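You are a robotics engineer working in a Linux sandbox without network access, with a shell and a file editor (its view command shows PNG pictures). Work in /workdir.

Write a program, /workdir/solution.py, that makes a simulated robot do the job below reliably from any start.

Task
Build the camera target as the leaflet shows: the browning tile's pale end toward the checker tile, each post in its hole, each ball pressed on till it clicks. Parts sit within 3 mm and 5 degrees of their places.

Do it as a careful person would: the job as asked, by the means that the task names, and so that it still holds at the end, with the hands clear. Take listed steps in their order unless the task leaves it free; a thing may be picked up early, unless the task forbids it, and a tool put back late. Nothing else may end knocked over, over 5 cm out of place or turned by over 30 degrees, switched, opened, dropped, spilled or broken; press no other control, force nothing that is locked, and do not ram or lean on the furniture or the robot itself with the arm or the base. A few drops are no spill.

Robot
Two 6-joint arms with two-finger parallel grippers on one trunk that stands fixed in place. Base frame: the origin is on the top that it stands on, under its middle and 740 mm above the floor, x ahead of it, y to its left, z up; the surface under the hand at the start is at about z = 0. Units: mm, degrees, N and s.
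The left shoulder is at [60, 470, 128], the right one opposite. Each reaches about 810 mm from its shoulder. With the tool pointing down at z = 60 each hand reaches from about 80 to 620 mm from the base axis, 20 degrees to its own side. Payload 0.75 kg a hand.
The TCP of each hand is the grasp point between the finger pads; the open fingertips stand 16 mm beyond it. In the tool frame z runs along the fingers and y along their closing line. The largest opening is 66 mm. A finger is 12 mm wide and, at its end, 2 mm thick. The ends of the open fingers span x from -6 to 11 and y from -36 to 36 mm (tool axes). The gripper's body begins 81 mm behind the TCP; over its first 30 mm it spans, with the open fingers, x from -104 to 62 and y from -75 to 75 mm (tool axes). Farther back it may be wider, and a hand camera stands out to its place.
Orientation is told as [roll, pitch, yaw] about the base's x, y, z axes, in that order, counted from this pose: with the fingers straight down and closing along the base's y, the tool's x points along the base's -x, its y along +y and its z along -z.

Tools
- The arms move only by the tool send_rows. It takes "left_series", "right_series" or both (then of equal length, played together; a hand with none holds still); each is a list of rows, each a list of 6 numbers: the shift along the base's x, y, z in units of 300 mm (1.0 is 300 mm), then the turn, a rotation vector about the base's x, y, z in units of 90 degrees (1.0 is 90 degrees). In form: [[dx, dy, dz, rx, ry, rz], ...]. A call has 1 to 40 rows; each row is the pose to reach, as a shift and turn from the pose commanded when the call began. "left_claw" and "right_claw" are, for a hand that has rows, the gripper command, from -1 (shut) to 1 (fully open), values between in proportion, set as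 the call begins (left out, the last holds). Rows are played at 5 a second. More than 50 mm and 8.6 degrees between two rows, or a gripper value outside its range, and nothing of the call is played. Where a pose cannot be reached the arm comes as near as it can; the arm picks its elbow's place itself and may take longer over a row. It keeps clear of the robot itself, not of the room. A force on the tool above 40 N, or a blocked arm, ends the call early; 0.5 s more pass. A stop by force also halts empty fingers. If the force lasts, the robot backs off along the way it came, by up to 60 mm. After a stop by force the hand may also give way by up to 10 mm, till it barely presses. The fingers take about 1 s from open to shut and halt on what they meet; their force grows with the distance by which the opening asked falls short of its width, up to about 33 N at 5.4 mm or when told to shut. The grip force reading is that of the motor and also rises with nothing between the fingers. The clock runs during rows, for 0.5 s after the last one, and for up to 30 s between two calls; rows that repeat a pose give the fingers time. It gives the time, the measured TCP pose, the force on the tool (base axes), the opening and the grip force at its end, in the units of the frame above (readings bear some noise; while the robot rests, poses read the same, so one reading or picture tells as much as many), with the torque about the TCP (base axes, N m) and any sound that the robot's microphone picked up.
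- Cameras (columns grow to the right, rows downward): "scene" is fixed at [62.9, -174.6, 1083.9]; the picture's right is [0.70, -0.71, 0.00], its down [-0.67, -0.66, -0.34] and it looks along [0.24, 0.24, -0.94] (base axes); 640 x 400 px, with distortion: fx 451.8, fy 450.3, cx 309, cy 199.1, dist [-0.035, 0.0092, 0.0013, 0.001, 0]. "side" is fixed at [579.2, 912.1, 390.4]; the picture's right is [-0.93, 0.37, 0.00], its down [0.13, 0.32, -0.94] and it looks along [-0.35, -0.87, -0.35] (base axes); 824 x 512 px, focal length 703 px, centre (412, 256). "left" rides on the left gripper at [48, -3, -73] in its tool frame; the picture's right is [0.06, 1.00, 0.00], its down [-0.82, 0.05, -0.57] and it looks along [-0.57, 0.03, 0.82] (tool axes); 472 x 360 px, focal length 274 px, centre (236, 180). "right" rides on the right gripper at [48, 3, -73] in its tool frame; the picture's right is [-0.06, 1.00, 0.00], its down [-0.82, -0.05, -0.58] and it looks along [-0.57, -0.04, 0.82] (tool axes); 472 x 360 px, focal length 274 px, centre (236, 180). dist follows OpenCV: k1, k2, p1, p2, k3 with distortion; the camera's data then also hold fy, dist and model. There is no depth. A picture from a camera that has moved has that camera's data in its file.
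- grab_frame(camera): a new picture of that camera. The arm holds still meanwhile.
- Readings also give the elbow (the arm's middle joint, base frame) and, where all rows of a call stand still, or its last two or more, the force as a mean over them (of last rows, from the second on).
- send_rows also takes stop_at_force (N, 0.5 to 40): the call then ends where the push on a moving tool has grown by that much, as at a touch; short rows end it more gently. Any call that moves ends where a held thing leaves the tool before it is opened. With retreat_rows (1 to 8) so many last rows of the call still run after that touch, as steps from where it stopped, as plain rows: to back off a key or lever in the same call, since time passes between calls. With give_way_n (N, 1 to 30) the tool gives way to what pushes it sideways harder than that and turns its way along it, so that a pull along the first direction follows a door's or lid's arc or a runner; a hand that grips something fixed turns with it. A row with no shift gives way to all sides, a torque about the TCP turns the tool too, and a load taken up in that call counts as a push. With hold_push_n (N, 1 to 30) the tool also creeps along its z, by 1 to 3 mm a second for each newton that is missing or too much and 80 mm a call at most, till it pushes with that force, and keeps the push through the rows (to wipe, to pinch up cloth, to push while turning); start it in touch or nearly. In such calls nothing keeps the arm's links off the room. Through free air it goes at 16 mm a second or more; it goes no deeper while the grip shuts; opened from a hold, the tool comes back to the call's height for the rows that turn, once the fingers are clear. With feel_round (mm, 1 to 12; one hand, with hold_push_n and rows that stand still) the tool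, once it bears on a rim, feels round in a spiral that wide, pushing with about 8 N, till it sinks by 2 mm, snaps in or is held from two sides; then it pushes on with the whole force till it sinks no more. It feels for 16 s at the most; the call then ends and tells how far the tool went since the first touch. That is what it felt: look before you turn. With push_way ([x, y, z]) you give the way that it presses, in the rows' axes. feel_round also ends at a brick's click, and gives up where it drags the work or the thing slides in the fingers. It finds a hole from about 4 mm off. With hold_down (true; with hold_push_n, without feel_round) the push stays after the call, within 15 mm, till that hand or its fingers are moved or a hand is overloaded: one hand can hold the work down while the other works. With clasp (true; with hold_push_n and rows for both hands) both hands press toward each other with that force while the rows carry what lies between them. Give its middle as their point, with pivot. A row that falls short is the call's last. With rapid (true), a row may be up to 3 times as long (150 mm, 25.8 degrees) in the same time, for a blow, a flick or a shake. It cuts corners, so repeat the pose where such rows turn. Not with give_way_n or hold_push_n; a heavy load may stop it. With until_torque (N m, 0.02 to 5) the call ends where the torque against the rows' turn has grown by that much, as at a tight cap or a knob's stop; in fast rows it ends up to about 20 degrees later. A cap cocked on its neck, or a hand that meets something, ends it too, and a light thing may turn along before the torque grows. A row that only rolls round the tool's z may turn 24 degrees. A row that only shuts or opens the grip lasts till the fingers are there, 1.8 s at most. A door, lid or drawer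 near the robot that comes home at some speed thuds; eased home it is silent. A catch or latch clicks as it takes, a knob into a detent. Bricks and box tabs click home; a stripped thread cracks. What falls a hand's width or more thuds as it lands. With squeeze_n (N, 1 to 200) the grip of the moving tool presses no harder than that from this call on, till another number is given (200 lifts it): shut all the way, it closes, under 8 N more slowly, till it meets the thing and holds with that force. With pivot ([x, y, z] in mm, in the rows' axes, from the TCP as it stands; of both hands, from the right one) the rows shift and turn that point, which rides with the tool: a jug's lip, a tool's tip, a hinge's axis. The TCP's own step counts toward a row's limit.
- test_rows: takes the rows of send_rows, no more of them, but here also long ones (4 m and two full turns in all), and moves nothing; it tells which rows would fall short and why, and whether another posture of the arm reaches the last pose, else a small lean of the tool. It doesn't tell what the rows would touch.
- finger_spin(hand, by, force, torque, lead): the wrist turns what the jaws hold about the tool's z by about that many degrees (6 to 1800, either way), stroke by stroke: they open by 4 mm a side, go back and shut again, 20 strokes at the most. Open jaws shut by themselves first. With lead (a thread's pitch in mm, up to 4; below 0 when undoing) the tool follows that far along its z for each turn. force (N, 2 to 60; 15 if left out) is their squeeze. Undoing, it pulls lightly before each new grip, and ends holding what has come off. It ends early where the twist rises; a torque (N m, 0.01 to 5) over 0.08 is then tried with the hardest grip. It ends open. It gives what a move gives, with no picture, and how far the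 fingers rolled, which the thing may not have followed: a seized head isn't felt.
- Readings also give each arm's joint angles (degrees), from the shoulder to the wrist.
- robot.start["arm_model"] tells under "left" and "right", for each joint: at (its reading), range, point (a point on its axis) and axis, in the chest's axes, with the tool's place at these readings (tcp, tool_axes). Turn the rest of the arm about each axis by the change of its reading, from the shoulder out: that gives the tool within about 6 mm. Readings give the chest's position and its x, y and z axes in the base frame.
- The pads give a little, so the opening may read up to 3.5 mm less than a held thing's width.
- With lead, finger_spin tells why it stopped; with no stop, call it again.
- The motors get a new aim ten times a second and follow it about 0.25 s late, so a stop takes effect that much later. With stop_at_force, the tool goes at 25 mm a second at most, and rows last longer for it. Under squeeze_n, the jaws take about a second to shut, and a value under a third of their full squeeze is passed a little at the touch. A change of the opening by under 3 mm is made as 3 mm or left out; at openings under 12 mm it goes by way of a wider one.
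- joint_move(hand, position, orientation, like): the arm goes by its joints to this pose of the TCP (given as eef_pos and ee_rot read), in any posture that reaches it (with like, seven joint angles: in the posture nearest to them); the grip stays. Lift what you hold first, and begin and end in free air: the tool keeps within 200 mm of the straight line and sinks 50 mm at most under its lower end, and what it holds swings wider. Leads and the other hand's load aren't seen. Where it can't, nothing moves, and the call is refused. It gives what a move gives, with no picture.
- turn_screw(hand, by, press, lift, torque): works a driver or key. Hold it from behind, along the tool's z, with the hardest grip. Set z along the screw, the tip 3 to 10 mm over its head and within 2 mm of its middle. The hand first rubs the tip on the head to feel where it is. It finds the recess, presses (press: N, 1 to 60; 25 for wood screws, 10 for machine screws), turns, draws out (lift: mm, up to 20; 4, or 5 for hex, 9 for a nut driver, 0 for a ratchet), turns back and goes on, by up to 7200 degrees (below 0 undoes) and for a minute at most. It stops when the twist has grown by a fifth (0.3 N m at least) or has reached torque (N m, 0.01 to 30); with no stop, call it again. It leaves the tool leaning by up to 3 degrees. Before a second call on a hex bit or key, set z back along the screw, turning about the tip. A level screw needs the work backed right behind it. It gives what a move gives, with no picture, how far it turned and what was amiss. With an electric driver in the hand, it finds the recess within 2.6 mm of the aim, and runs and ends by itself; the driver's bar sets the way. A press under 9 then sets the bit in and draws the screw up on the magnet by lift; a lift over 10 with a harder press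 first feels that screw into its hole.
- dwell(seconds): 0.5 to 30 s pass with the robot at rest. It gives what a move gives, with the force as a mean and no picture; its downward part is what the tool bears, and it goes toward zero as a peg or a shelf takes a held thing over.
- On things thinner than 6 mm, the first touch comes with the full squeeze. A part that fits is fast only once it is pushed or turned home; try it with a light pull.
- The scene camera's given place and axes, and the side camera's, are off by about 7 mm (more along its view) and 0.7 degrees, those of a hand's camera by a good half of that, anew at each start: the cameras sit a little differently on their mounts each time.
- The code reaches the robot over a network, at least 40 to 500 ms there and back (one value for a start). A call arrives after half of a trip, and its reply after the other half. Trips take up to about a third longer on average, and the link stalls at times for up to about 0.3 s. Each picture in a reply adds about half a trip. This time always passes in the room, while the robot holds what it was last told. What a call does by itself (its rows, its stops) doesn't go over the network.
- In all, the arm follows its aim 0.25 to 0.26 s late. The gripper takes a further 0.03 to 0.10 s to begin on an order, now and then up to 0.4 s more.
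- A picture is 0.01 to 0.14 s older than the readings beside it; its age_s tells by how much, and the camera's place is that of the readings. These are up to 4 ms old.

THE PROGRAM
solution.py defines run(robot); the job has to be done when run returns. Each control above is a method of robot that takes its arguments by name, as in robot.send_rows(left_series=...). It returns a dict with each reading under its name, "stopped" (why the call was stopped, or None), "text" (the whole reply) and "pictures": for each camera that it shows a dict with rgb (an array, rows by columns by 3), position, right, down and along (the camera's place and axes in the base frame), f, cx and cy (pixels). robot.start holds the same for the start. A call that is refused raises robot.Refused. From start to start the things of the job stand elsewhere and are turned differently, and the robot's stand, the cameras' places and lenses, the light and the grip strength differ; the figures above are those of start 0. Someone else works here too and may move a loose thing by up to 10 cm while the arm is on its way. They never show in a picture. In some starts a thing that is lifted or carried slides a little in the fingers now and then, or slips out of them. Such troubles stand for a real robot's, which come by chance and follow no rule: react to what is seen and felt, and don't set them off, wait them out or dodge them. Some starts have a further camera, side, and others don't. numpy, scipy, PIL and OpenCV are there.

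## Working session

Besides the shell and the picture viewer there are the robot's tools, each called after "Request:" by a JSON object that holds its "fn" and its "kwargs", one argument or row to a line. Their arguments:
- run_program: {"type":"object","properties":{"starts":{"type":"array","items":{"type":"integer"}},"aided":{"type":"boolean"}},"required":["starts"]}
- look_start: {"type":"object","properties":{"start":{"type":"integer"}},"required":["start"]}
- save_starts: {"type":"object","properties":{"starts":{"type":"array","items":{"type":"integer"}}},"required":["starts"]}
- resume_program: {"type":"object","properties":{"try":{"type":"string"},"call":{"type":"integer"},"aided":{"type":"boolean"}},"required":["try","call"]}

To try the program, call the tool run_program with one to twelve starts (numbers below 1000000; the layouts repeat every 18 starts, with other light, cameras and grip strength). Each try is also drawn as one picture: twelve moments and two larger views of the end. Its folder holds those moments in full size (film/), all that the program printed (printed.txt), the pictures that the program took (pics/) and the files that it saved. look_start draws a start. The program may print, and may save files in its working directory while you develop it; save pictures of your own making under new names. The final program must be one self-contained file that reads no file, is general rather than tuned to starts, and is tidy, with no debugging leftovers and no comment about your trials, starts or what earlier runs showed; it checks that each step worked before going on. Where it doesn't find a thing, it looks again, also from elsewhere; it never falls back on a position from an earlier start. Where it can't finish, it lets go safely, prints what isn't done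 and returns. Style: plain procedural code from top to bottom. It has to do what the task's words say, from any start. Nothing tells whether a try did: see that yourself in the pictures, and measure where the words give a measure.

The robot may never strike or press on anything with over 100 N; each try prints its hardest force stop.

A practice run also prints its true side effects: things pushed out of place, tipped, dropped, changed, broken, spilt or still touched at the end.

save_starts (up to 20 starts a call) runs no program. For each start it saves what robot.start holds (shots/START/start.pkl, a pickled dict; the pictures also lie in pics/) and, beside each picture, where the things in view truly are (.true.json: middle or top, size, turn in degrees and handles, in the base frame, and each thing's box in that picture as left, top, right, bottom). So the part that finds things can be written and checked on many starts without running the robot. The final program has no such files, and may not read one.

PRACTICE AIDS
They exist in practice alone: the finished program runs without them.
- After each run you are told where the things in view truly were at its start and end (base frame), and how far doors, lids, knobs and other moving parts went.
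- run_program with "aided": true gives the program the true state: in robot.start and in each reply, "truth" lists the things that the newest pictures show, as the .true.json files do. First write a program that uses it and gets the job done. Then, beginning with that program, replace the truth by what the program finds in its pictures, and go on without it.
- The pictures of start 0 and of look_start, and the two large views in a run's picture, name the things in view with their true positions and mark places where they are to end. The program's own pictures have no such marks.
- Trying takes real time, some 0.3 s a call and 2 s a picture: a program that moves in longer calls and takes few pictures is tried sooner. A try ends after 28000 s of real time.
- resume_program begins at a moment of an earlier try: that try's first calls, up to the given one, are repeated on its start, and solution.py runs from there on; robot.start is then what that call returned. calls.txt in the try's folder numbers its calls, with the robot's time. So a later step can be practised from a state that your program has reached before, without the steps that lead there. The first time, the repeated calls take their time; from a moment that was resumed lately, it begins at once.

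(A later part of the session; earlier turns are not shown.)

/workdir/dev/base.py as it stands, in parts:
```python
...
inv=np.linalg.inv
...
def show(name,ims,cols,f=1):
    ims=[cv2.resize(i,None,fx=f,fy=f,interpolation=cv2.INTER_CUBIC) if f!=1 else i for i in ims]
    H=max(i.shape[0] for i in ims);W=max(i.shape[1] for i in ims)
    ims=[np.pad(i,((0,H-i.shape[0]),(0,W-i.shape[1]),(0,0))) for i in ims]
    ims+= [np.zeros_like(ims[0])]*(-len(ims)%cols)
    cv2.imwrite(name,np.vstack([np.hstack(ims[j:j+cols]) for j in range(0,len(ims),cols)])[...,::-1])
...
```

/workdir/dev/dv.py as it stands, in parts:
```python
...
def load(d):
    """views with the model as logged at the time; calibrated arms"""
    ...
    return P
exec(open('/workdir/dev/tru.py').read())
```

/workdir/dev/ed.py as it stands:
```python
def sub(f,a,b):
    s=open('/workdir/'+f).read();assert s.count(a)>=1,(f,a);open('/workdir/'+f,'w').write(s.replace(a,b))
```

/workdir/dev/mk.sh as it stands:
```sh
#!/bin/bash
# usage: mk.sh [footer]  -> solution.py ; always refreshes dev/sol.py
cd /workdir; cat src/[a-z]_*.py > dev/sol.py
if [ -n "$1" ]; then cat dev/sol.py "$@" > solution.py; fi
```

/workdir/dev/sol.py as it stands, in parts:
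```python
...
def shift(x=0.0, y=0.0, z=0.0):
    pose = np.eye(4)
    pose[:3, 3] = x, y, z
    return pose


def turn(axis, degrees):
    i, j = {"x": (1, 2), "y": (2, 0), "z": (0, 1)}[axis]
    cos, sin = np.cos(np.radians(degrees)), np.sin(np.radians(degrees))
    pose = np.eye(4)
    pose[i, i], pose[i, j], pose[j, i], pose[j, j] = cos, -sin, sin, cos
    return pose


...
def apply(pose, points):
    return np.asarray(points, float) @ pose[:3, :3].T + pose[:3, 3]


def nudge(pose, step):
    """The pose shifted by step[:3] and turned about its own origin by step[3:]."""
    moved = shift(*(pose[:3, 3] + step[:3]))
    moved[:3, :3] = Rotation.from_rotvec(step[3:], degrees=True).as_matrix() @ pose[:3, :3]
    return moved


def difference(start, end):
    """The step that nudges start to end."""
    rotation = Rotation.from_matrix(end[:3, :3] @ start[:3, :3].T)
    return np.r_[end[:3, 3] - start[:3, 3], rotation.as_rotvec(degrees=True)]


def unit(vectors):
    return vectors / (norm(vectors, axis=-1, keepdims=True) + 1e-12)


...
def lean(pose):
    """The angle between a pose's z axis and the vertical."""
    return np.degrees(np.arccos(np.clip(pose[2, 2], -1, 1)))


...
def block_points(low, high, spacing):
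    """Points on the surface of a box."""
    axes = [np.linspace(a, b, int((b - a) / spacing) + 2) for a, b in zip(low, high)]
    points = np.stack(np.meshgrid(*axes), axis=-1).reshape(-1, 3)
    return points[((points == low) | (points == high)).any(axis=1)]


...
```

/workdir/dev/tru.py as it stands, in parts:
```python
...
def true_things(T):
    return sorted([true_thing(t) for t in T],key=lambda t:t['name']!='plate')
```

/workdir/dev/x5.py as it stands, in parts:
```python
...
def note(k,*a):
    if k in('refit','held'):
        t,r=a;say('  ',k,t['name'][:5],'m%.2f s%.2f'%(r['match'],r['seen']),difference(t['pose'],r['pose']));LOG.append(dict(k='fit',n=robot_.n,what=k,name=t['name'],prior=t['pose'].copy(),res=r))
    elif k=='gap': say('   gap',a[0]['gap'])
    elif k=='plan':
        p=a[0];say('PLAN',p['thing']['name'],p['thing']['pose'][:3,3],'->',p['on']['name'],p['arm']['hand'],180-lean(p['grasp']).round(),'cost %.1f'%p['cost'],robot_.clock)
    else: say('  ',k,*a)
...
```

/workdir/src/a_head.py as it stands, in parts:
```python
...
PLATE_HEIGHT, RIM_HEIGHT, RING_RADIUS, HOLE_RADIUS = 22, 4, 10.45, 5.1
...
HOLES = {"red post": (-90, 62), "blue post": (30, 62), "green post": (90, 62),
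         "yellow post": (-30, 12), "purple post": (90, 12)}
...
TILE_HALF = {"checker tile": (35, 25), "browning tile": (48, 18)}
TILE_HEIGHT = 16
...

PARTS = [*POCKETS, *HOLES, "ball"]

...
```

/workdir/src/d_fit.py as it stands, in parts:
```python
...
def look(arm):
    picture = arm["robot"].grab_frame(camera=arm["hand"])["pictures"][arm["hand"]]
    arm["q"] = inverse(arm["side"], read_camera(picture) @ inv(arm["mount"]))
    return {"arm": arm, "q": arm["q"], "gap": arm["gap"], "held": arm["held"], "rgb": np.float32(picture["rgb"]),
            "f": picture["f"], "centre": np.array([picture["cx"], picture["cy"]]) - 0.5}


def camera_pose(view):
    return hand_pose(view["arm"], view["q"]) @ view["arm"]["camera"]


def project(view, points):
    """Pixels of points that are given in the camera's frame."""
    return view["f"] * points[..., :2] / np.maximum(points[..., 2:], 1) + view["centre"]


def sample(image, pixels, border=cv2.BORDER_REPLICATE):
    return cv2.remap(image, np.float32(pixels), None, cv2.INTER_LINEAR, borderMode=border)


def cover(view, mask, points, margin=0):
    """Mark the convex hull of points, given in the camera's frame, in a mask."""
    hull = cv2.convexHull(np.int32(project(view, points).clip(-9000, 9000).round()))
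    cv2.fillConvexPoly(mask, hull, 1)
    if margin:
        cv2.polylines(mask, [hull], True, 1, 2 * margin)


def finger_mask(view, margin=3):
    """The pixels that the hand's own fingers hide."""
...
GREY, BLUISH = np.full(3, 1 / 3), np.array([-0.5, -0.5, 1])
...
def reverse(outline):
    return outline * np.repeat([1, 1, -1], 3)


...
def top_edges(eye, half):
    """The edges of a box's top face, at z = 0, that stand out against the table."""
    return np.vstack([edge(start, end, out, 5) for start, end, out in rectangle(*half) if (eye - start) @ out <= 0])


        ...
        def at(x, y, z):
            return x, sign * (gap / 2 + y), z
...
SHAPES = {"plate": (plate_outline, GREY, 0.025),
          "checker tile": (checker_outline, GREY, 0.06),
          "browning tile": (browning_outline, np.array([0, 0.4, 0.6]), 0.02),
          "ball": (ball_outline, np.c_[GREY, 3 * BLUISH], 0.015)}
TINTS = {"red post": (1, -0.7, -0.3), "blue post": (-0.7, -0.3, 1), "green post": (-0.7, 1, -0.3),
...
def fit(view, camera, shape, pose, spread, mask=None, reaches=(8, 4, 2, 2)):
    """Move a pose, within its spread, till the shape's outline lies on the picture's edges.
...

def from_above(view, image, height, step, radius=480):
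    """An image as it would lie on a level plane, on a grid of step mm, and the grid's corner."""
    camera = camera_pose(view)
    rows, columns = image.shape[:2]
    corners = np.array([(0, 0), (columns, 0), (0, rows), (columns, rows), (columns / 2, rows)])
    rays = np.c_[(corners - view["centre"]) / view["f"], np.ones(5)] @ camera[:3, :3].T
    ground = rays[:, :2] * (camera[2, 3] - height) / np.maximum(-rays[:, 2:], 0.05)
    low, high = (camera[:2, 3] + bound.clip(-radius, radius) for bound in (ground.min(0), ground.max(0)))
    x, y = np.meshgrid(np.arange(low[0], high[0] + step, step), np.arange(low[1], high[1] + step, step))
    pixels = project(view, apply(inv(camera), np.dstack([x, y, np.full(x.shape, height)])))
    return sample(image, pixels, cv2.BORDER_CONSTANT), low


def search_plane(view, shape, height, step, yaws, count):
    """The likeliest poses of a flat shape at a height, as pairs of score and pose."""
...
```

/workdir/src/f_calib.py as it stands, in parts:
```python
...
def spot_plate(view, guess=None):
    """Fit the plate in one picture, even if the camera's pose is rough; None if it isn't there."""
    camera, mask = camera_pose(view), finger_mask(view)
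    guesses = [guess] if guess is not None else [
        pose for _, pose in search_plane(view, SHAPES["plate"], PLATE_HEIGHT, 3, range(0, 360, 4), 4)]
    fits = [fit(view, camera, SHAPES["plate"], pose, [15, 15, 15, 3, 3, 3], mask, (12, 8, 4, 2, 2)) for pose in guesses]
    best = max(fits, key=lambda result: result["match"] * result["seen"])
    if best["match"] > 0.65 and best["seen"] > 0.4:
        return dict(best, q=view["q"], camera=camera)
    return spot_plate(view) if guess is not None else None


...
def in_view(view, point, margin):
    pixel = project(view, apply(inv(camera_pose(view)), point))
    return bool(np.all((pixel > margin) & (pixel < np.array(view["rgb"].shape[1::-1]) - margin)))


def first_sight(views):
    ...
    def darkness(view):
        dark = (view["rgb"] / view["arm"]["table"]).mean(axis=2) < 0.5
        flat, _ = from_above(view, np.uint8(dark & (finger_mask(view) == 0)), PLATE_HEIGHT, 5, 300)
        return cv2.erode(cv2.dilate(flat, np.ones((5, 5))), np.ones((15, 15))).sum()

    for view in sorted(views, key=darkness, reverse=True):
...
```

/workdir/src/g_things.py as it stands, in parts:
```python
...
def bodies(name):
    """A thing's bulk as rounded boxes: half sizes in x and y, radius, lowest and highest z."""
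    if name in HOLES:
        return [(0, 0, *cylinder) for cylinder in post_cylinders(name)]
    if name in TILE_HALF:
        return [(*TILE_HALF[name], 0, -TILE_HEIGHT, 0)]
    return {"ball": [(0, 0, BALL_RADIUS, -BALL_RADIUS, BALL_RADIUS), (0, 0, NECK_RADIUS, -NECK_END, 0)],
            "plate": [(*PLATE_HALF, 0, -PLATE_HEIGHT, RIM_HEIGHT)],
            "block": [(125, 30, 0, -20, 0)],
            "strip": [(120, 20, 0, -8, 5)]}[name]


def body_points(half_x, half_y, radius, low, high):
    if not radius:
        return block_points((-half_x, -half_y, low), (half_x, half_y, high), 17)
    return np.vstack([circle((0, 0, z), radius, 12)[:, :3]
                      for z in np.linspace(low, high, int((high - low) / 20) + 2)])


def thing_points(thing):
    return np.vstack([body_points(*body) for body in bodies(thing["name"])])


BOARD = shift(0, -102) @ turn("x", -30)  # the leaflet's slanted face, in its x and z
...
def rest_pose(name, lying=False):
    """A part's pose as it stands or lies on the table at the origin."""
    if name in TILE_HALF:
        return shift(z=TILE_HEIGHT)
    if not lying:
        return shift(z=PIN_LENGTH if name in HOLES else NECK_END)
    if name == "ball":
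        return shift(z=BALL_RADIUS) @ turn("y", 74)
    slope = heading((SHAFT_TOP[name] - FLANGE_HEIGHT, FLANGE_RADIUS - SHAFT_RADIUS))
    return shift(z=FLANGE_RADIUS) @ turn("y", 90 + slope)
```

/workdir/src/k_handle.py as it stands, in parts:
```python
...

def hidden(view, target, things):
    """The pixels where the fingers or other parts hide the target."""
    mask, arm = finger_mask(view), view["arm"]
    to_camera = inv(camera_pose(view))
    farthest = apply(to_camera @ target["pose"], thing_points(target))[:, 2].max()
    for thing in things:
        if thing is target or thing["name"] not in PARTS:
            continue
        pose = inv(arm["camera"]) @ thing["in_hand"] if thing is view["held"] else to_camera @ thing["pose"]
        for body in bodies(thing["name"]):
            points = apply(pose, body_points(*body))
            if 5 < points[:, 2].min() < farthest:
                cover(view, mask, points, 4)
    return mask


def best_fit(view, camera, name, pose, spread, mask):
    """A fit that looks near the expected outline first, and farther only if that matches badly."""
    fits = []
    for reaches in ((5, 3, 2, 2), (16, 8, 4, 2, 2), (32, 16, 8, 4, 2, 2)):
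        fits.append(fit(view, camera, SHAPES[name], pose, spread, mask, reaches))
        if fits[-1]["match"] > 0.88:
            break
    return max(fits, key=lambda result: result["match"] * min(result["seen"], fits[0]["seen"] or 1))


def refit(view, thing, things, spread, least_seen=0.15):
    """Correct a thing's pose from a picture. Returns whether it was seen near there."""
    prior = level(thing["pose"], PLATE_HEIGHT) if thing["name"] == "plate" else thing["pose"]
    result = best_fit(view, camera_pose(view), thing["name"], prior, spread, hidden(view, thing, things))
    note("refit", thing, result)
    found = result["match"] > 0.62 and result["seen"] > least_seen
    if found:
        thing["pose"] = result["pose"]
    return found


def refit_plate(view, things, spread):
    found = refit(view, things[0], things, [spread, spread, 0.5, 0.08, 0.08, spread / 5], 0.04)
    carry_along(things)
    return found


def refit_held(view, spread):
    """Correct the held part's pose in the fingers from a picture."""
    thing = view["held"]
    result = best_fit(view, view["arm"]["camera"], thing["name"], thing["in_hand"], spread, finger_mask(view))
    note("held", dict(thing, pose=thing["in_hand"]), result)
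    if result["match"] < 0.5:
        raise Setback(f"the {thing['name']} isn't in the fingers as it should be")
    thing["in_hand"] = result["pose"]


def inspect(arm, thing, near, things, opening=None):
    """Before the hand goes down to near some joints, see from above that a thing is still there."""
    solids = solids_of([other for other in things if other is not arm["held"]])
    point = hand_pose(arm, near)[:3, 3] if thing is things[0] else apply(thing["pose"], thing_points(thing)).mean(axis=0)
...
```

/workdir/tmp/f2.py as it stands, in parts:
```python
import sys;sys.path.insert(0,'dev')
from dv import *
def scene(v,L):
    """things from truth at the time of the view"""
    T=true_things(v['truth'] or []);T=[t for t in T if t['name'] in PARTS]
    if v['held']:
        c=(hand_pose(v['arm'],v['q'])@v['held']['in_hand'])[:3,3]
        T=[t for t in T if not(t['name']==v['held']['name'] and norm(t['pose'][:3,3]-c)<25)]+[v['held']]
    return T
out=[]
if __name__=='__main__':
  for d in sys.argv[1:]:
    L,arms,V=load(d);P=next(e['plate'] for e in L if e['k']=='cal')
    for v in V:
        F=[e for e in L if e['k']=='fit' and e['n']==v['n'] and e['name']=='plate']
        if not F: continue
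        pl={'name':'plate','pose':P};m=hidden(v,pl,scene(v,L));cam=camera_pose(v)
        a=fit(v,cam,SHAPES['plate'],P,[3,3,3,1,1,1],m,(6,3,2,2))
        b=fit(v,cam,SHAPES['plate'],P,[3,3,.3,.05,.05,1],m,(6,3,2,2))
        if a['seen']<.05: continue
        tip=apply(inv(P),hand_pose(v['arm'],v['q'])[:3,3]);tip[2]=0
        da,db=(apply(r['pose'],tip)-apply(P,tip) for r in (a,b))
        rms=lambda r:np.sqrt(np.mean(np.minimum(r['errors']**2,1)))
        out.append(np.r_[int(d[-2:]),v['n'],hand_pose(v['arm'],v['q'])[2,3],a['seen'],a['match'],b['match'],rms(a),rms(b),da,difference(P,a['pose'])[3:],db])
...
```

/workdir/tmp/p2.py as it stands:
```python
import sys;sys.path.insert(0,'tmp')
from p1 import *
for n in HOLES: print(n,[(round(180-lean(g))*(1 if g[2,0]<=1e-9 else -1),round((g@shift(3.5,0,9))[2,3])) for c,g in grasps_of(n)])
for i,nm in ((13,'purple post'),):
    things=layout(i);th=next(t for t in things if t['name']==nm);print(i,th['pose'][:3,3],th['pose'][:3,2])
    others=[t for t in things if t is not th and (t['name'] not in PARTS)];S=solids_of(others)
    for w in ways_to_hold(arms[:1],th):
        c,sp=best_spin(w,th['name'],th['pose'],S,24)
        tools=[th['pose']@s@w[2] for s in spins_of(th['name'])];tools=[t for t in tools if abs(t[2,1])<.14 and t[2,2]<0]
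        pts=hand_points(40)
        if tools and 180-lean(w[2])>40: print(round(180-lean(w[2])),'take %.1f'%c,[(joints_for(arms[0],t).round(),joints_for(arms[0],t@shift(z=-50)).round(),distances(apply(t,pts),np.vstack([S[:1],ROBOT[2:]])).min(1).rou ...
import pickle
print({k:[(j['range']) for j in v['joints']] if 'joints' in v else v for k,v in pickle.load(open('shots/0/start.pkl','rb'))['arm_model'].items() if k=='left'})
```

```bash
cd /workdir && python - <<'E'
import sys;sys.path.insert(0,'dev')
from ed import sub
s=open('src/d_fit.py').read()
a=s.index('def from_above')
s=s[:a]+'''def best_fit(view, camera, name, pose, spread, mask):
    """A fit that looks near the expected outline first, and farther only if that matches badly."""
    fits = []
    for reaches in ((5, 3, 2, 2), (16, 8, 4, 2, 2), (32, 16, 8, 4, 2, 2)):
        fits.append(fit(view, camera, SHAPES[name], pose, spread, mask, reaches))
        if fits[-1]["match"] > 0.88:
            break
    return max(fits, key=lambda result: result["match"] * min(result["seen"], fits[0]["seen"] or 1))


# ---------------------------------------------------------------- searching

MAP_CORNER, MAP_END, MAP_STEP = np.array([-80, -720]), (760, 780), 2.5


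def colours_at(views, points):
    """The colours at a grid of points, mostly from the nearest pictures; NaN where none shows them."""
    total, weights = 0, 0
    for view in views:
        inner = cv2.distanceTransform(np.pad(1 - view["mask"], 1), cv2.DIST_L1, 3)[1:-1, 1:-1]
        seen = np.float32(apply(inv(camera_pose(view)), points))
        layers = sample(np.dstack([view["rgb"] / view["arm"]["table"], (inner - 1).clip(0, 30)]),
                        project(view, seen), cv2.BORDER_CONSTANT)
        weight = layers[..., 3:] * (1e5 / (seen ** 2).sum(axis=-1, keepdims=True)) ** 5
        total, weights = total + weight * layers[..., :3], weights + weight
    return total / np.where(weights > 0, weights, np.nan)


def top_view(views, height):
    """A map of the table's colours as they would lie on a level plane."""
    x, y = np.meshgrid(*(np.arange(low, high, MAP_STEP) for low, high in zip(MAP_CORNER, MAP_END)))
    return colours_at(views, np.dstack([x, y, np.full(x.shape, height)]))


def search_map(colours, name, rest, yaws, count):
    """The likeliest poses of a thing on a map: its rest pose, shifted and turned by one of the yaws."""
    outline_from, tint, _ = SHAPES[name]
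    feature = np.tanh(2 * colours @ (BLUISH if name == "ball" else tint))
    slopes = [cv2.GaussianBlur(np.float32(np.nan_to_num(slope)), (0, 0), 1) for slope in np.gradient(feature)[::-1]]
    outline, scores = outline_from(apply(inv(rest), (1, 0, 1e4))), []
    half = int(norm(outline[:, :3], axis=1).max() / MAP_STEP) + 2
    for yaw in yaws:
        spin = turn("z", yaw) @ rest
        columns, rows = np.int32((apply(spin, outline[:, :3])[:, :2] / MAP_STEP).round()).T + half
        kernels = np.zeros((2 * half + 1, 2 * half + 1, 2), np.float32)
        np.add.at(kernels, (rows, columns), unit(outline[:, 6:] @ spin[:2, :3].T))
        scores.append(sum(cv2.filter2D(slope, -1, kernels[..., axis]) for axis, slope in enumerate(slopes)))
    best, which = np.max(scores, axis=0), np.argmax(scores, axis=0)
    peaks = np.argwhere(best == ndimage.maximum_filter(best, 9))
    peaks = peaks[np.argsort(-best[tuple(peaks.T)])[:count]]
    return [shift(*(MAP_CORNER + MAP_STEP * peak[::-1])) @ turn("z", yaws[which[tuple(peak)]]) @ rest for peak in peaks]
'''
s=s.replace('''    return {"arm": arm, "q": arm["q"], "gap": arm["gap"], "held": arm["held"], "rgb"''','''    return {"arm": arm, "q": arm["q"], "gap": arm["gap"], "held": arm["held"], "rgb"''')
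s=s.replace('''          "ball": (ball_outline''','''          "block": (lambda eye: reverse(top_edges(eye, BLOCK_HALF)), np.array([1, -0.5, -0.5]), 0.015),
          "strip": (lambda eye: top_edges(eye, STRIP_HALF), GREY, 0.025),
          "ball": (ball_outline''')
open('src/d_fit.py','w').write(s)
s=open('src/k_handle.py').read()
a=s.index('def hidden');b=s.index('def refit(')
s=s[:a]+s[b:]
open('src/k_handle.py','w').write(s)
sub('src/a_head.py','''PARTS = [''','''# The holders that the parts came in; their origins are the middles of their top faces.
BLOCK_HALF, STRIP_HALF = (125, 30), (120, 20)
TOPS = {"plate": PLATE_HEIGHT, "block": 20, "strip": 8, "checker tile": TILE_HEIGHT, "browning tile": TILE_HEIGHT}

PARTS = [''')
sub('src/g_things.py','''            "block": [(125, 30, 0, -20, 0)],
            "strip": [(120, 20, 0, -8, 5)]}[name]''','''            "block": [(*BLOCK_HALF, 0, -TOPS["block"], 0)],
            "strip": [(*STRIP_HALF, 0, -TOPS["strip"], 5)]}[name]''')
sub('src/g_things.py','''    if name in TILE_HALF:
        return shift(z=TILE_HEIGHT)
''','''    if name in TOPS:
        return shift(z=TOPS[name])
''')
sub('src/g_things.py',"A part's pose as it stands","A thing's pose as it stands")
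sub('src/f_calib.py','''    guesses = [guess] if guess is not None else [
        pose for _, pose in search_plane(view, SHAPES["plate"], PLATE_HEIGHT, 3, range(0, 360, 4), 4)]
''','''    guesses = [guess] if guess is not None else search_map(
        top_view([dict(view, mask=mask)], PLATE_HEIGHT), "plate", rest_pose("plate"), range(0, 360, 4), 4)
''')
sub('src/f_calib.py','''        dark = (view["rgb"] / view["arm"]["table"]).mean(axis=2) < 0.5
        flat, _ = from_above(view, np.uint8(dark & (finger_mask(view) == 0)), PLATE_HEIGHT, 5, 300)
        return cv2.erode(cv2.dilate(flat, np.ones((5, 5))), np.ones((15, 15))).sum()
''','''        dark = top_view([dict(view, mask=finger_mask(view))], PLATE_HEIGHT).mean(axis=2) < 0.5
        return cv2.erode(cv2.dilate(np.uint8(dark), np.ones((10, 10))), np.ones((30, 30))).sum()
''')
open('src/h_find.py','w').write('''

# ---------------------------------------------------------------- finding things

def hidden(view, things, target=None):
    """The pixels where the fingers, the leaflet or parts in front of the target hide the view."""
    mask, arm = finger_mask(view), view["arm"]
    to_camera = inv(camera_pose(view))
    farthest = apply(to_camera @ target["pose"], thing_points(target))[:, 2].max() if target else np.inf
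    for thing in things:
        if thing["name"] == "leaflet":
            points = apply(to_camera @ thing["pose"] @ BOARD, block_points((-210, 0, 0), (210, 0, 310), 30))
            if (points[:, 2] > 30).any():
                cover(view, mask, points[points[:, 2] > 30])
        elif thing is not target and thing["name"] in PARTS:
            pose = inv(arm["camera"]) @ thing["in_hand"] if thing is view["held"] else to_camera @ thing["pose"]
            for body in bodies(thing["name"]):
                points = apply(pose, body_points(*body))
                if 5 < points[:, 2].min() < farthest:
                    cover(view, mask, points, 3)
    return mask


def find_leaflet(views):
    """The leaflet by its three dark drawings and the bare paper round them."""
    dark = [(x + u * dx - v * dy * 0.43, z + v * dy + u * dx * slope)
            for x, z, dx, dy, slope in ((-135, 197, 36, 17, -0.23), (0, 62, 36, 17, -0.23))
            for u in (-1, -0.3, 0.3, 1) for v in (-1, 1) for dy in [-dy]]
    dark += [(x, z) for x in (80, 134, 187) for z in (37, 72, 108)]
    bright = [(120, 292), (190, 280), (-130, 255), (0, 245), (-190, 60), (-75, 30), (0, 130), (130, 20),
              (-150, 155), (-200, 235), (-80, 240), (-190, 160), (40, 105), (-20, 25), (200, 120), (66, 40)]
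    pattern = apply(BOARD, np.insert(dark + bright, 1, 0, axis=1))
    best = np.array([580, 0, -90])
    for reach, step in (((150, 500, 10), (12, 12, 10)), ((15, 15, 9), (3, 3, 1.5))):
        x, y, yaws = (np.arange(b - r, b + r + 1, s) for b, r, s in zip(best, reach, step))
        spots = np.array([(i, j, 0) for i in x for j in y])
        scores = []
        for yaw in yaws:
            grey = colours_at(views, spots[:, None] + apply(turn("z", yaw), pattern)).mean(axis=2)
            grey = np.nan_to_num(grey, nan=0.7).clip(0.35, 1)
            scores.append(grey[:, len(dark):].mean(axis=1) - grey[:, :len(dark)].mean(axis=1))
        which, spot = np.unravel_index(np.argmax(scores), np.shape(scores))
        best = np.r_[spots[spot, :2], yaws[which]]
    note("leaflet", np.max(scores))
    return {"name": "leaflet", "pose": shift(*best[:2]) @ turn("z", best[2])}


def verify(views, name, pose, things):
    """Fit a thing near a pose in the pictures that show it best. Returns it with a score."""
    thing, fits = {"name": name, "pose": pose}, []
    spread, floor = np.array([8, 8, 4, 2, 2, 6]), np.diag(np.repeat([1.5, 0.3], 3) ** 2)
    for view in sorted(views, key=lambda view: norm((camera_pose(view) - pose)[:3, 3])):
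        if len(fits) < 4 and in_view(view, pose[:3, 3], 0):
            result = fit(view, camera_pose(view), SHAPES[name], pose, spread, hidden(view, things, thing), (6, 3, 2, 2))
            fits += [result] * (result["seen"] > 0.55)
    good = [result for result in fits if result["match"] > 0.6]
    if good:
        weights = [inv(2 * inv(result["information"]) + floor) for result in good]
        steps = np.array([difference(pose, result["pose"]) for result in good])
        step = np.linalg.solve(sum(weights), sum(weight @ step for weight, step in zip(weights, steps)))
        thing["pose"] = nudge(pose, step)
    thing["score"] = np.mean(sorted([0.5] + [result["match"] for result in fits])[-2:]) if fits else 0
    thing["dbg"] = [round(r["match"], 2) for r in fits]
    return thing


def find(views, colours, name, things, count=1):
    """The best few things of a name that the map suggests and the pictures bear out."""
    rests = [(rest_pose(name), range(0, 360 if name == "browning tile" else 180, 5) if name in TOPS else [0])]
    if name in HOLES:
        rests.append((rest_pose(name, lying=True), range(0, 360, 6)))
    found = []
    for rest, yaws in rests:
        for pose in search_map(colours, name, rest, yaws, 30 if name == "ball" else 4):
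            under = [TOPS[thing["name"]] for thing in things if name in PARTS and thing["name"] in ("plate", "block", "strip")
                     and (abs(apply(inv(thing["pose"]), pose[:3, 3])[:2]) < bodies(thing["name"])[0][:2]).all()]
            found.append(verify(views, name, shift(z=max(under, default=0)) @ pose, things))
    return sorted(found, key=lambda thing: -thing["score"])
''')
sub('src/k_handle.py','hidden(view, thing, things)','hidden(view, things, thing)')
sub('dev/dv.py',"exec(open(","sol.note=lambda *a:None\nexec(open(")
open('tmp/d1.py','w').write('''import sys;sys.path.insert(0,'dev')
from dv import *
def prep(d):
    L,arms,V=load(d);V=V[:30]
    T={}
    for e in L:
        if e.get('n',0)>V[-1]['n']+1: break
        for t in (e.get('r') or {}).get('truth') or []: T.setdefault((t['name'],tuple(t['centre'])),t)
    t=next(t for t in T.values() if t['name']=='target plate');P=shift(*t['centre'][:2],PLATE_HEIGHT)@turn('z',t['yaw'])
    for a in arms.values(): a['base']=P@inv(a['plate'])@a['base']
    return V,true_things(T.values())
if __name__=='__main__':
  ims=[]
  for d in sys.argv[1:]:
    V,T=prep(d);t0=time.time()
    for v in V: v['mask']=finger_mask(v)
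    sol.note=lambda *a:print(*a,end=' ')
    lf=find_leaflet(V);tl=[t for t in T if t['name']=='leaflet']
    print(d,tl and difference(tl[0]['pose'],lf['pose'])[[0,1,5]],'%.1fs'%(time.time()-t0))
    for v in V: v['mask']=hidden(v,[lf])
    ims.append(np.uint8(np.nan_to_num(top_view(V,15)*170).clip(0,255)))
  show('tmp/a.png',ims[:4],4)
''')
E
dev/mk.sh; python tmp/d1.py runs/015_start*
```

```text
leaflet 0.6430477 runs/015_start54 [-5.   0.   1.5] 9.1s
leaflet 0.6193949 runs/015_start55 [ 1. -2.  1.] 7.1s
leaflet 0.6386641 runs/015_start59 [ 2. -1. -1.] 6.6s
leaflet 0.62814325 runs/015_start61 [ 1. -4.  0.] 6.1s
leaflet 0.63523746 runs/015_start67 [ 3.  -5.  -1.5] 6.3s
leaflet 0.6416988 runs/015_start69 [-1.  -4.  -0.5] 6.5s
leaflet 0.6426194 runs/015_start70 [ 0. -3. -1.] 6.0s
leaflet 0.6351181 runs/015_start71 [-1. -6. -1.] 6.5s
```

View /workdir/tmp/a.png

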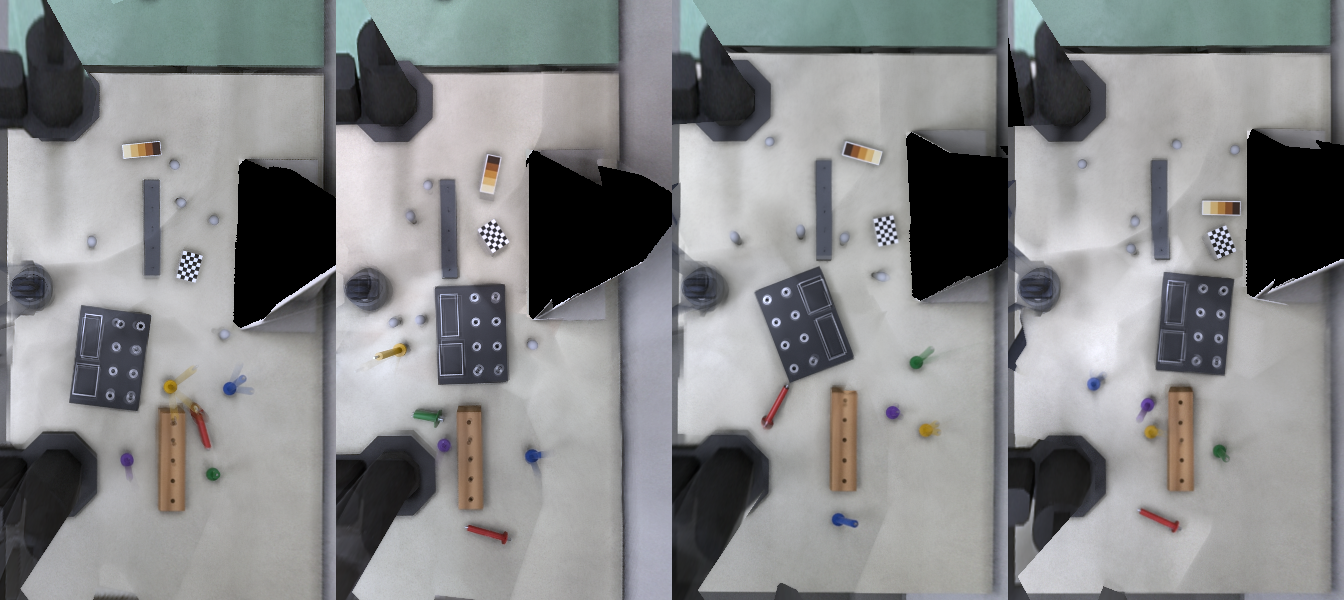

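```bash
cd /workdir && python - <<'E'
import sys;sys.path.insert(0,'dev')
from ed import sub
sub('src/d_fit.py','''        seen = np.float32(apply(inv(camera_pose(view)), points))
''','''        camera = camera_pose(view)
        seen = np.float32(apply(inv(camera), points))
''')
sub('src/d_fit.py','''        weight = layers[..., 3:] * (1e5 / (seen ** 2).sum(axis=-1, keepdims=True)) ** 5
''','''        nearness = 300 * (camera[2, 3] - points[..., 2:]) ** 2 / norm(seen, axis=-1, keepdims=True) ** 3
        weight = layers[..., 3:] * nearness ** 8
''')
sub('src/d_fit.py','mostly from the nearest pictures','mostly from near and steep views')
open('tmp/d2.py','w').write('''import sys;sys.path.insert(0,'tmp')
from d1 import *
for d in sys.argv[1:]:
    V,T=prep(d);t0=time.time()
    things=[t for t in T if t['name'] in('plate','leaflet')]
    for v in V: v['mask']=hidden(v,things)
    C=top_view(V,15);s=d[-2:]
    for n in ['block','strip',*PARTS]:
        F=find(V,C,n,things);tr=[t for t in T if t['name']==n]
        def err(f):
            t=min(tr,key=lambda t:norm((t['pose']-f['pose'])[:3,3]));e=difference(t['pose'],f['pose'])
            ang=np.degrees(np.arccos(np.clip(t['pose'][:3,2]@f['pose'][:3,2],-1,1))) if n in HOLES else (e[5]+90)%180-90 if n!='browning tile' and n!='ball' else e[5]*(n!='ball')
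            return e[:3],ang
        k=len(tr);ok=[f for f in F if norm(err(f)[0])<12 and abs(err(f)[1])<25];bad=[f for f in F if not any(f is o for o in ok)]
        worst=max([norm(err(f)[0]) for f in F[:k]]);wa=max(abs(err(f)[1]) for f in F[:k])
        s+=f" {n[:3]} {F[k-1]['score']:.2f}/{bad[0]['score'] if bad else 0:.2f} {worst:.0f},{wa:.0f}"
        if worst>7 or wa>12 or F[k-1]['score']<.7: s+=' !!'+str([(f['pose'][:3,3].round(),round(lean(f['pose'])),f['dbg']) for f in F[:k+1]]).replace('np.float64','').replace('array','')
        if n in('block','strip'): things.append(F[0])
    print(s,'%.0fs'%(time.time()-t0),flush=True)
''')
E
dev/mk.sh; (python tmp/d2.py runs/015_start* > tmp/o1 & python tmp/d2.py runs/010_start{38,39,40,44,46,49,50} runs/009_start12 > tmp/o2; wait); cat tmp/o1 tmp/o2
```

```text
54 blo 1.00/0.66 1,0 str 0.90/0.90 409,90 !![(([ 413., -543.,   -0.]), 1, [(0.46), (0.88), (0.0), (0.93)]), (([ 428., -542.,    0.]), 1, [(0.46), (0.88), (0.0), (0.82)])] che 1.00/0.82 2,0 bro 0.47/0.47 218,6 !![(([ 342., -552.,   24.]), 0, [(0.31), (0.44), (0.02), (0.0)]), (([ 48., 602.,  16.]), 0, [(0.13), (0.17), (0.12), (0.11)])] red 0.96/0.72 2,0 blu 1.00/0.86 3,0 gre 1.00/0.49 3,0 yel 0.89/0.48 1,0 pur 1.00/0.91 2,0 bal 0.71/0.70 3,0 47s
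55 blo 1.00/0.72 6,0 str 0.75/0.75 463,89 !![(([ 435., -549.,   -5.]), 1, [(0.02), (0.02), (0.0), (1.0)]), (([ 365., -547.,   -4.]), 1, [(0.0), (0.05), (0.02), (0.82)])] che 1.00/0.78 1,0 bro 0.49/0.49 269,78 !![(([ 305., -555.,   16.]), 0, [(0.29), (0.49), (0.31), (0.01)]), (([ 32., 600.,  16.]), 0, [(0.02), (0.08), (0.09), (0.11)])] red 0.98/0.65 6,0 blu 1.00/0.99 4,1 gre 0.97/0.97 14,26 !![(([178., 323.,  16.]), 97, [(0.9), (0.93), (0.94), (1.0)]), (([115., 318.,  16.]), 98, [(0.4), (0.43), (0.55), (0.53)])] yel 0.96/0.47 1,0 pur 1.00/0.91 3,0 bal 0.83/0.60 4,0 48s
59 blo 1.00/0.69 2,0 str 0.88/0.88 404,89 !![(([ 402., -591.,   -0.]), 1, [(0.02), (0.88), (0.88), (0.75)]), (([ 307., -590.,    0.]), 1, [(0.0), (0.03), (0.86), (0.88)])] che 1.00/0.30 1,0 bro 0.42/0.42 1040,110 !![(([ 40., 640.,  16.]), 0, [(0.09), (0.34), (0.13), (0.12)]), (([ 30., 655.,  16.]), 0, [(0.09), (0.34), (0.14), (0.11)])] red 0.97/0.65 4,0 blu 1.00/0.57 4,0 gre 1.00/0.62 3,0 yel 1.00/0.56 2,0 pur 1.00/0.93 2,0 bal 0.69/0.57 3,0 !![(([  77., -128.,   14.]), 0, [(0.79), (0.67), (0.9), (0.81)]), (([ 240., -144.,   14.]), 0, [(0.81), (0.67), (0.85), (0.75)]), (([ 163., -367.,   13.]), 0, [(0.52), (0.88), (0.5), (0.77)]), (([443., -31.,  14.]), 0, [(0.88), (0.69), (0.55), (0.62)]), (([ 350., -126.,   15.]), 0, [(0.75), (0.48), (0.5), (0.63)]), (([465., 310.,  15.]), 0, [(0.5), (0.58), (0.53), (0.56)])] 46s
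61 blo 1.00/0.55 1,0 str 0.86/0.86 403,90 !![(([ 401., -590.,    1.]), 1, [(0.02), (0.85), (0.88), (0.82)]), (([ 304., -591.,    1.]), 1, [(0.0), (0.88)])] che 1.00/0.86 2,0 bro 0.95/0.40 2,0 red 0.98/0.66 3,1 blu 0.98/0.65 2,0 gre 1.00/0.41 3,0 yel 1.00/0.48 1,0 pur 1.00/0.88 2,0 bal 0.61/0.62 450,0 !![(([ 227., -100.,   15.]), 0, [(0.9), (0.85), (0.53), (0.62)]), (([ 237., -169.,   15.]), 0, [(1.0), (0.75), (0.54), (0.75)]), (([ 104., -311.,   15.]), 0, [(0.5), (0.92), (0.77)]), (([ 462., -106.,   15.]), 0, [(0.29), (0.65), (0.6), (0.38)]), (([250., 349.,  17.]), 0, [(0.69), (0.38), (0.38), (0.54)]), (([ 340., -358.,   15.]), 0, [(0.5), (0.44), (0.4), (0.71)])] 47s
67 blo 1.00/0.83 1,0 str 0.80/0.80 445,90 !![(([  32., -688.,    2.]), 1, [(1.0), (0.61), (0.3)]), (([ 112., -688.,    0.]), 1, [(0.83), (0.67), (0.66)])] che 1.00/0.85 0,0 bro 0.55/0.55 324,47 !![(([ -55., -664.,   16.]), 8, [(0.61), (0.36)]), (([ -80., -675.,   24.]), 0, [(0.52), (0.36)])] red 0.95/0.71 1,0 blu 1.00/0.63 2,0 gre 1.00/0.41 2,0 yel 1.00/0.59 1,0 pur 0.93/0.93 269,105 !![(([443., 270.,  13.]), 1, [(0.85), (0.85), (0.91), (0.94)]), (([212., 402.,  14.]), 104, [(0.77), (0.89), (0.8), (0.88)])] bal 0.77/0.66 2,0 43s
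69 blo 1.00/0.45 1,0 str 0.94/0.94 403,89 !![(([ 393., -592.,   -2.]), 1, [(0.04), (0.88), (1.0), (0.75)]), (([ 321., -589.,    0.]), 1, [(0.0), (0.88), (0.83), (0.59)])] che 1.00/0.84 1,0 bro 0.44/0.44 1061,126 !![(([ 55., 602.,  16.]), 0, [(0.09), (0.38)]), (([ 30., 645.,  16.]), 0, [(0.12), (0.38)])] red 0.98/0.64 2,1 blu 1.00/0.58 1,0 gre 1.00/0.43 1,0 yel 0.98/0.50 1,0 pur 1.00/0.96 2,0 bal 0.79/0.66 3,0 45s
70 blo 1.00/0.68 0,0 str 0.83/0.83 465,89 !![(([ 488., -699.,   -3.]), 1, [(0.02), (0.02), (0.79), (0.88)]), (([ 403., -704.,   -3.]), 1, [(0.03), (0.02), (0.73), (0.8)])] che 1.00/0.78 1,0 bro 0.45/0.45 891,80 !![(([-72., 415.,  16.]), 0, [(0.41), (0.36)]), (([ 572., -700.,   24.]), 0, [(0.32), (0.28), (0.32), (0.0)])] red 1.00/0.77 2,0 blu 1.00/0.72 2,0 gre 1.00/0.49 2,0 yel 1.00/0.63 0,0 pur 0.98/0.98 28,152 !![(([496., 187.,  14.]), 104, [(0.96), (1.0), (0.82), (0.97)]), (([194., 287.,  13.]), 1, [(0.9), (0.86), (0.84), (0.86)])] bal 0.68/0.69 360,0 !![(([ 103., -280.,   15.]), 0, [(0.92), (0.83), (0.83), (0.81)]), (([ 397., -214.,   14.]), 0, [(0.46), (0.69), (0.81), (0.35)]), (([ 359., -279.,   12.]), 0, [(0.62), (0.75), (0.73), (0.5)]), (([500., 185.,  16.]), 0, [(0.35), (0.62), (0.54), (0.75)]), (([ 379., -153.,   14.]), 0, [(0.73), (0.54), (0.52), (0.62)]), (([ 223., -469.,   14.]), 0, [(0.42), (0.54), (0.52), (0.79)])] 47s
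71 blo 1.00/0.72 1,0 str 0.86/0.86 450,89 !![(([ 513., -697.,   -3.]), 1, [(0.02), (0.02), (0.77), (0.96)]), (([  51., -687.,    3.]), 1, [(1.0), (0.72), (0.6)])] che 1.00/0.80 2,0 bro 0.42/0.42 854,95 !![(([-70., 418.,  16.]), 0, [(0.33)]), (([  32., -600.,   16.]), 0, [(0.1), (0.33)])] red 0.99/0.77 2,0 blu 1.00/0.59 2,0 gre 1.00/0.41 1,0 yel 0.98/0.45 3,0 pur 1.00/0.91 2,0 bal 0.76/0.64 3,0 40s
38 blo 1.00/0.93 1,0 str 0.46/0.46 298,30 !![(([  55., -575.,    8.]), 0, [(0.35), (0.41), (0.18), (0.38)]), (([  30., -618.,    8.]), 0, [(0.41), (0.2), (0.2)])] che 1.00/0.83 2,1 bro 0.43/0.43 375,133 !![(([  32., -620.,   24.]), 0, [(0.36), (0.13), (0.17)]), (([  22., -635.,   24.]), 0, [(0.35), (0.14), (0.14)])] red 0.96/0.71 3,0 blu 1.00/0.66 2,0 gre 1.00/0.40 3,0 yel 1.00/0.62 1,1 pur 1.00/0.89 1,1 bal 0.81/0.68 2,0 47s
39 blo 1.00/0.88 0,0 str 0.88/0.88 406,90 !![(([ 368., -700.,   -3.]), 1, [(0.02), (0.73), (0.88), (0.88)]), (([ 484., -690.,    2.]), 1, [(0.87), (0.82), (0.86), (0.83)])] che 1.00/0.75 1,0 bro 0.71/0.71 657,72 !![(([ 605., -693.,    4.]), 8, [(0.32), (0.32), (0.79), (0.64)]), (([ 468., -690.,   24.]), 0, [(0.31), (0.32), (0.32), (0.0)])] red 0.99/0.64 3,0 blu 1.00/0.65 3,0 gre 1.00/0.52 1,0 yel 0.98/0.57 3,0 pur 1.00/0.89 2,0 bal 0.68/0.66 2,0 !![(([173.,  50.,  13.]), 0, [(0.92), (0.92), (1.0), (0.71)]), (([ 369., -238.,   15.]), 0, [(0.67), (0.8), (0.54), (0.83)]), (([517.,  22.,  15.]), 0, [(0.81), (0.48), (0.72), (0.79)]), (([ 371., -380.,   14.]), 0, [(0.4), (0.75), (0.81), (0.79)]), (([ 304., -494.,   14.]), 0, [(0.27), (0.4), (0.38), (0.85)]), (([546., 136.,  11.]), 0, [(0.47), (0.62), (0.7), (0.62)])] 49s
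40 blo 1.00/0.85 1,0 str 1.00/1.00 426,87 !![(([ 470., -700.,   -4.]), 1, [(0.02), (0.02), (1.0), (1.0)]), (([ 457., -698.,   -3.]), 1, [(0.02), (0.02), (0.89), (0.91)])] che 1.00/0.81 1,0 bro 0.97/0.57 1,0 red 0.96/0.63 1,0 blu 1.00/0.58 3,0 gre 1.00/0.48 1,0 yel 0.99/0.90 1,0 pur 0.98/0.86 2,0 bal 0.68/0.68 92,0 !![(([174., -70.,  14.]), 0, [(0.79), (0.96), (0.75), (0.46)]), (([ 307., -150.,   14.]), 0, [(0.68), (0.75), (0.94), (0.66)]), (([  76., -263.,   14.]), 0, [(0.85), (0.83), (0.83), (0.79)]), (([ 209., -496.,   13.]), 0, [(0.52), (0.42), (0.67), (0.81)]), (([ 322., -241.,   18.]), 0, [(0.62), (0.56), (0.48), (0.73)]), (([ 321., -220.,   17.]), 0, [(0.44), (0.56), (0.5), (0.75)])] 48s
44 blo 1.00/0.65 3,0 str 0.87/0.87 391,90 !![(([ 281., -640.,   -6.]), 1, [(0.8), (0.87), (0.88), (0.86)]), (([ 454., -640.,   -8.]), 1, [(0.02), (0.02), (0.02), (0.73)])] che 1.00/0.86 2,0 bro 0.42/0.42 260,106 !![(([ 530., -652.,   16.]), 0, [(0.34), (0.28), (0.3), (0.0)]), (([ 348., -650.,   24.]), 0, [(0.3), (0.15), (0.0), (0.0)])] red 0.99/0.83 1,1 blu 1.00/0.78 1,1 gre 1.00/0.40 1,1 yel 1.00/0.69 2,0 pur 1.00/0.82 2,1 bal 0.60/0.60 446,0 !![(([ 221., -311.,   14.]), 0, [(0.46), (0.94), (0.94), (0.88)]), (([ 379., -291.,   13.]), 0, [(0.94), (0.79), (0.83), (0.74)]), (([ 190., -398.,   11.]), 0, [(0.65), (0.92), (0.65), (0.75)]), (([ 379., -362.,   10.]), 0, [(0.65), (0.54), (0.77), (0.81)]), (([337., 183.,  15.]), 0, [(0.62), (0.58), (0.54), (0.56)]), (([285., 155.,  15.]), 0, [(0.21), (0.34), (0.4), (0.56)])] 48s
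46 blo 1.00/0.38 1,0 str 0.83/0.83 440,90 !![(([ 463., -558.,   -7.]), 1, [(0.78), (0.46), (0.02), (0.89)]), (([ 454., -545.,   -4.]), 1, [(0.46), (0.04), (0.0), (0.82)])] che 1.00/0.84 1,0 bro 0.46/0.46 810,126 !![(([430., 465.,  16.]), 0, [(0.36), (0.26), (0.25), (0.42)]), (([-68., 418.,  16.]), 0, [(0.35), (0.28), (0.29)])] red 0.97/0.73 3,3 blu 1.00/0.62 2,0 gre 1.00/0.42 2,0 yel 1.00/0.49 1,0 pur 1.00/0.88 2,0 bal 0.78/0.67 2,0 47s
49 blo 1.00/0.82 1,0 str 1.00/1.00 470,89 !![(([ 495., -701.,   -3.]), 1, [(0.02), (0.02), (1.0), (1.0)]), (([ 377., -688.,    2.]), 1, [(0.88), (0.72), (0.88), (0.88)])] che 1.00/0.80 0,0 bro 0.66/0.66 244,131 !![(([ 419., -676.,    7.]), 6, [(0.32), (0.31), (0.81), (0.51)]), (([ 572., -700.,   24.]), 0, [(0.3), (0.26), (0.32), (0.01)])] red 0.96/0.70 1,1 blu 1.00/0.65 2,0 gre 1.00/0.47 2,0 yel 1.00/0.47 2,0 pur 0.93/0.93 270,104 !![(([443., 271.,  13.]), 0, [(0.82), (0.84), (0.92), (0.93)]), (([212., 404.,  14.]), 104, [(0.67), (0.9), (0.8), (0.69)])] bal 0.76/0.61 1,0 44s
50 blo 1.00/0.63 2,0 str 0.62/0.62 418,81 !![(([ 241., -686.,   -8.]), 1, [(0.02), (0.0), (0.0), (0.73)]), (([ 290., -702.,    8.]), 0, [(0.02), (0.0), (0.0), (0.56)])] che 1.00/0.79 2,0 bro 0.42/0.42 486,7 !![(([  55., -628.,   16.]), 0, [(0.13), (0.09), (0.33)]), (([  72., -685.,   16.]), 0, [(0.29), (0.17), (0.24), (0.19)])] red 0.99/0.75 2,1 blu 0.99/0.63 3,0 gre 1.00/0.46 1,1 yel 1.00/0.67 2,1 pur 0.99/0.88 2,1 bal 0.67/0.65 6,0 !![(([390.,  33.,  14.]), 0, [(0.9), (0.6), (0.81), (0.77)]), (([ 150., -365.,   10.]), 0, [(0.58), (0.83), (0.54), (0.83)]), (([ 259., -296.,   18.]), 0, [(0.77), (0.77), (0.71), (0.88)]), (([ 103., -205.,   14.]), 0, [(0.73), (0.81), (0.58), (0.43)]), (([ 220., -442.,   10.]), 0, [(0.52), (0.35), (0.5), (0.81)]), (([160., 195.,  16.]),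 0, [(0.65), (0.65), (0.31), (0.48)])] 45s
12 blo 1.00/0.73 1,0 str 0.78/0.78 411,90 !![(([ 161., -701.,   -4.]), 1, [(0.02), (0.66), (0.14), (0.91)]), (([ 132., -700.,   -3.]), 2, [(0.02), (0.62), (0.27), (0.79)])] che 1.00/0.96 1,0 bro 0.58/0.58 381,163 !![(([ 433., -683.,    3.]), 4, [(0.28), (0.34), (0.66), (0.32)]), (([ 570., -700.,   16.]), 0, [(0.33), (0.29), (0.31), (0.52)])] red 0.91/0.64 2,1 blu 1.00/0.84 1,0 gre 0.99/0.40 1,0 yel 0.99/0.68 1,0 pur 1.00/0.86 1,0 bal 0.66/0.56 3,0 !![(([199.,  26.,  15.]), 0, [(0.92), (0.9), (0.96), (0.85)]), (([ 338., -397.,   13.]), 0, [(0.33), (0.65), (0.83), (0.83)]), (([ 149., -352.,   15.]), 0, [(0.79), (0.58), (0.79), (0.79)]), (([ 142., -254.,   14.]), 0, [(0.58), (0.56), (0.65), (0.88)]), (([ 252., -485.,   14.]), 0, [(0.42), (0.46), (0.44), (0.81)]), (([258., 262.,  15.]), 0, [(0.62), (0.44), (0.42), (0.42)])] 44s
```

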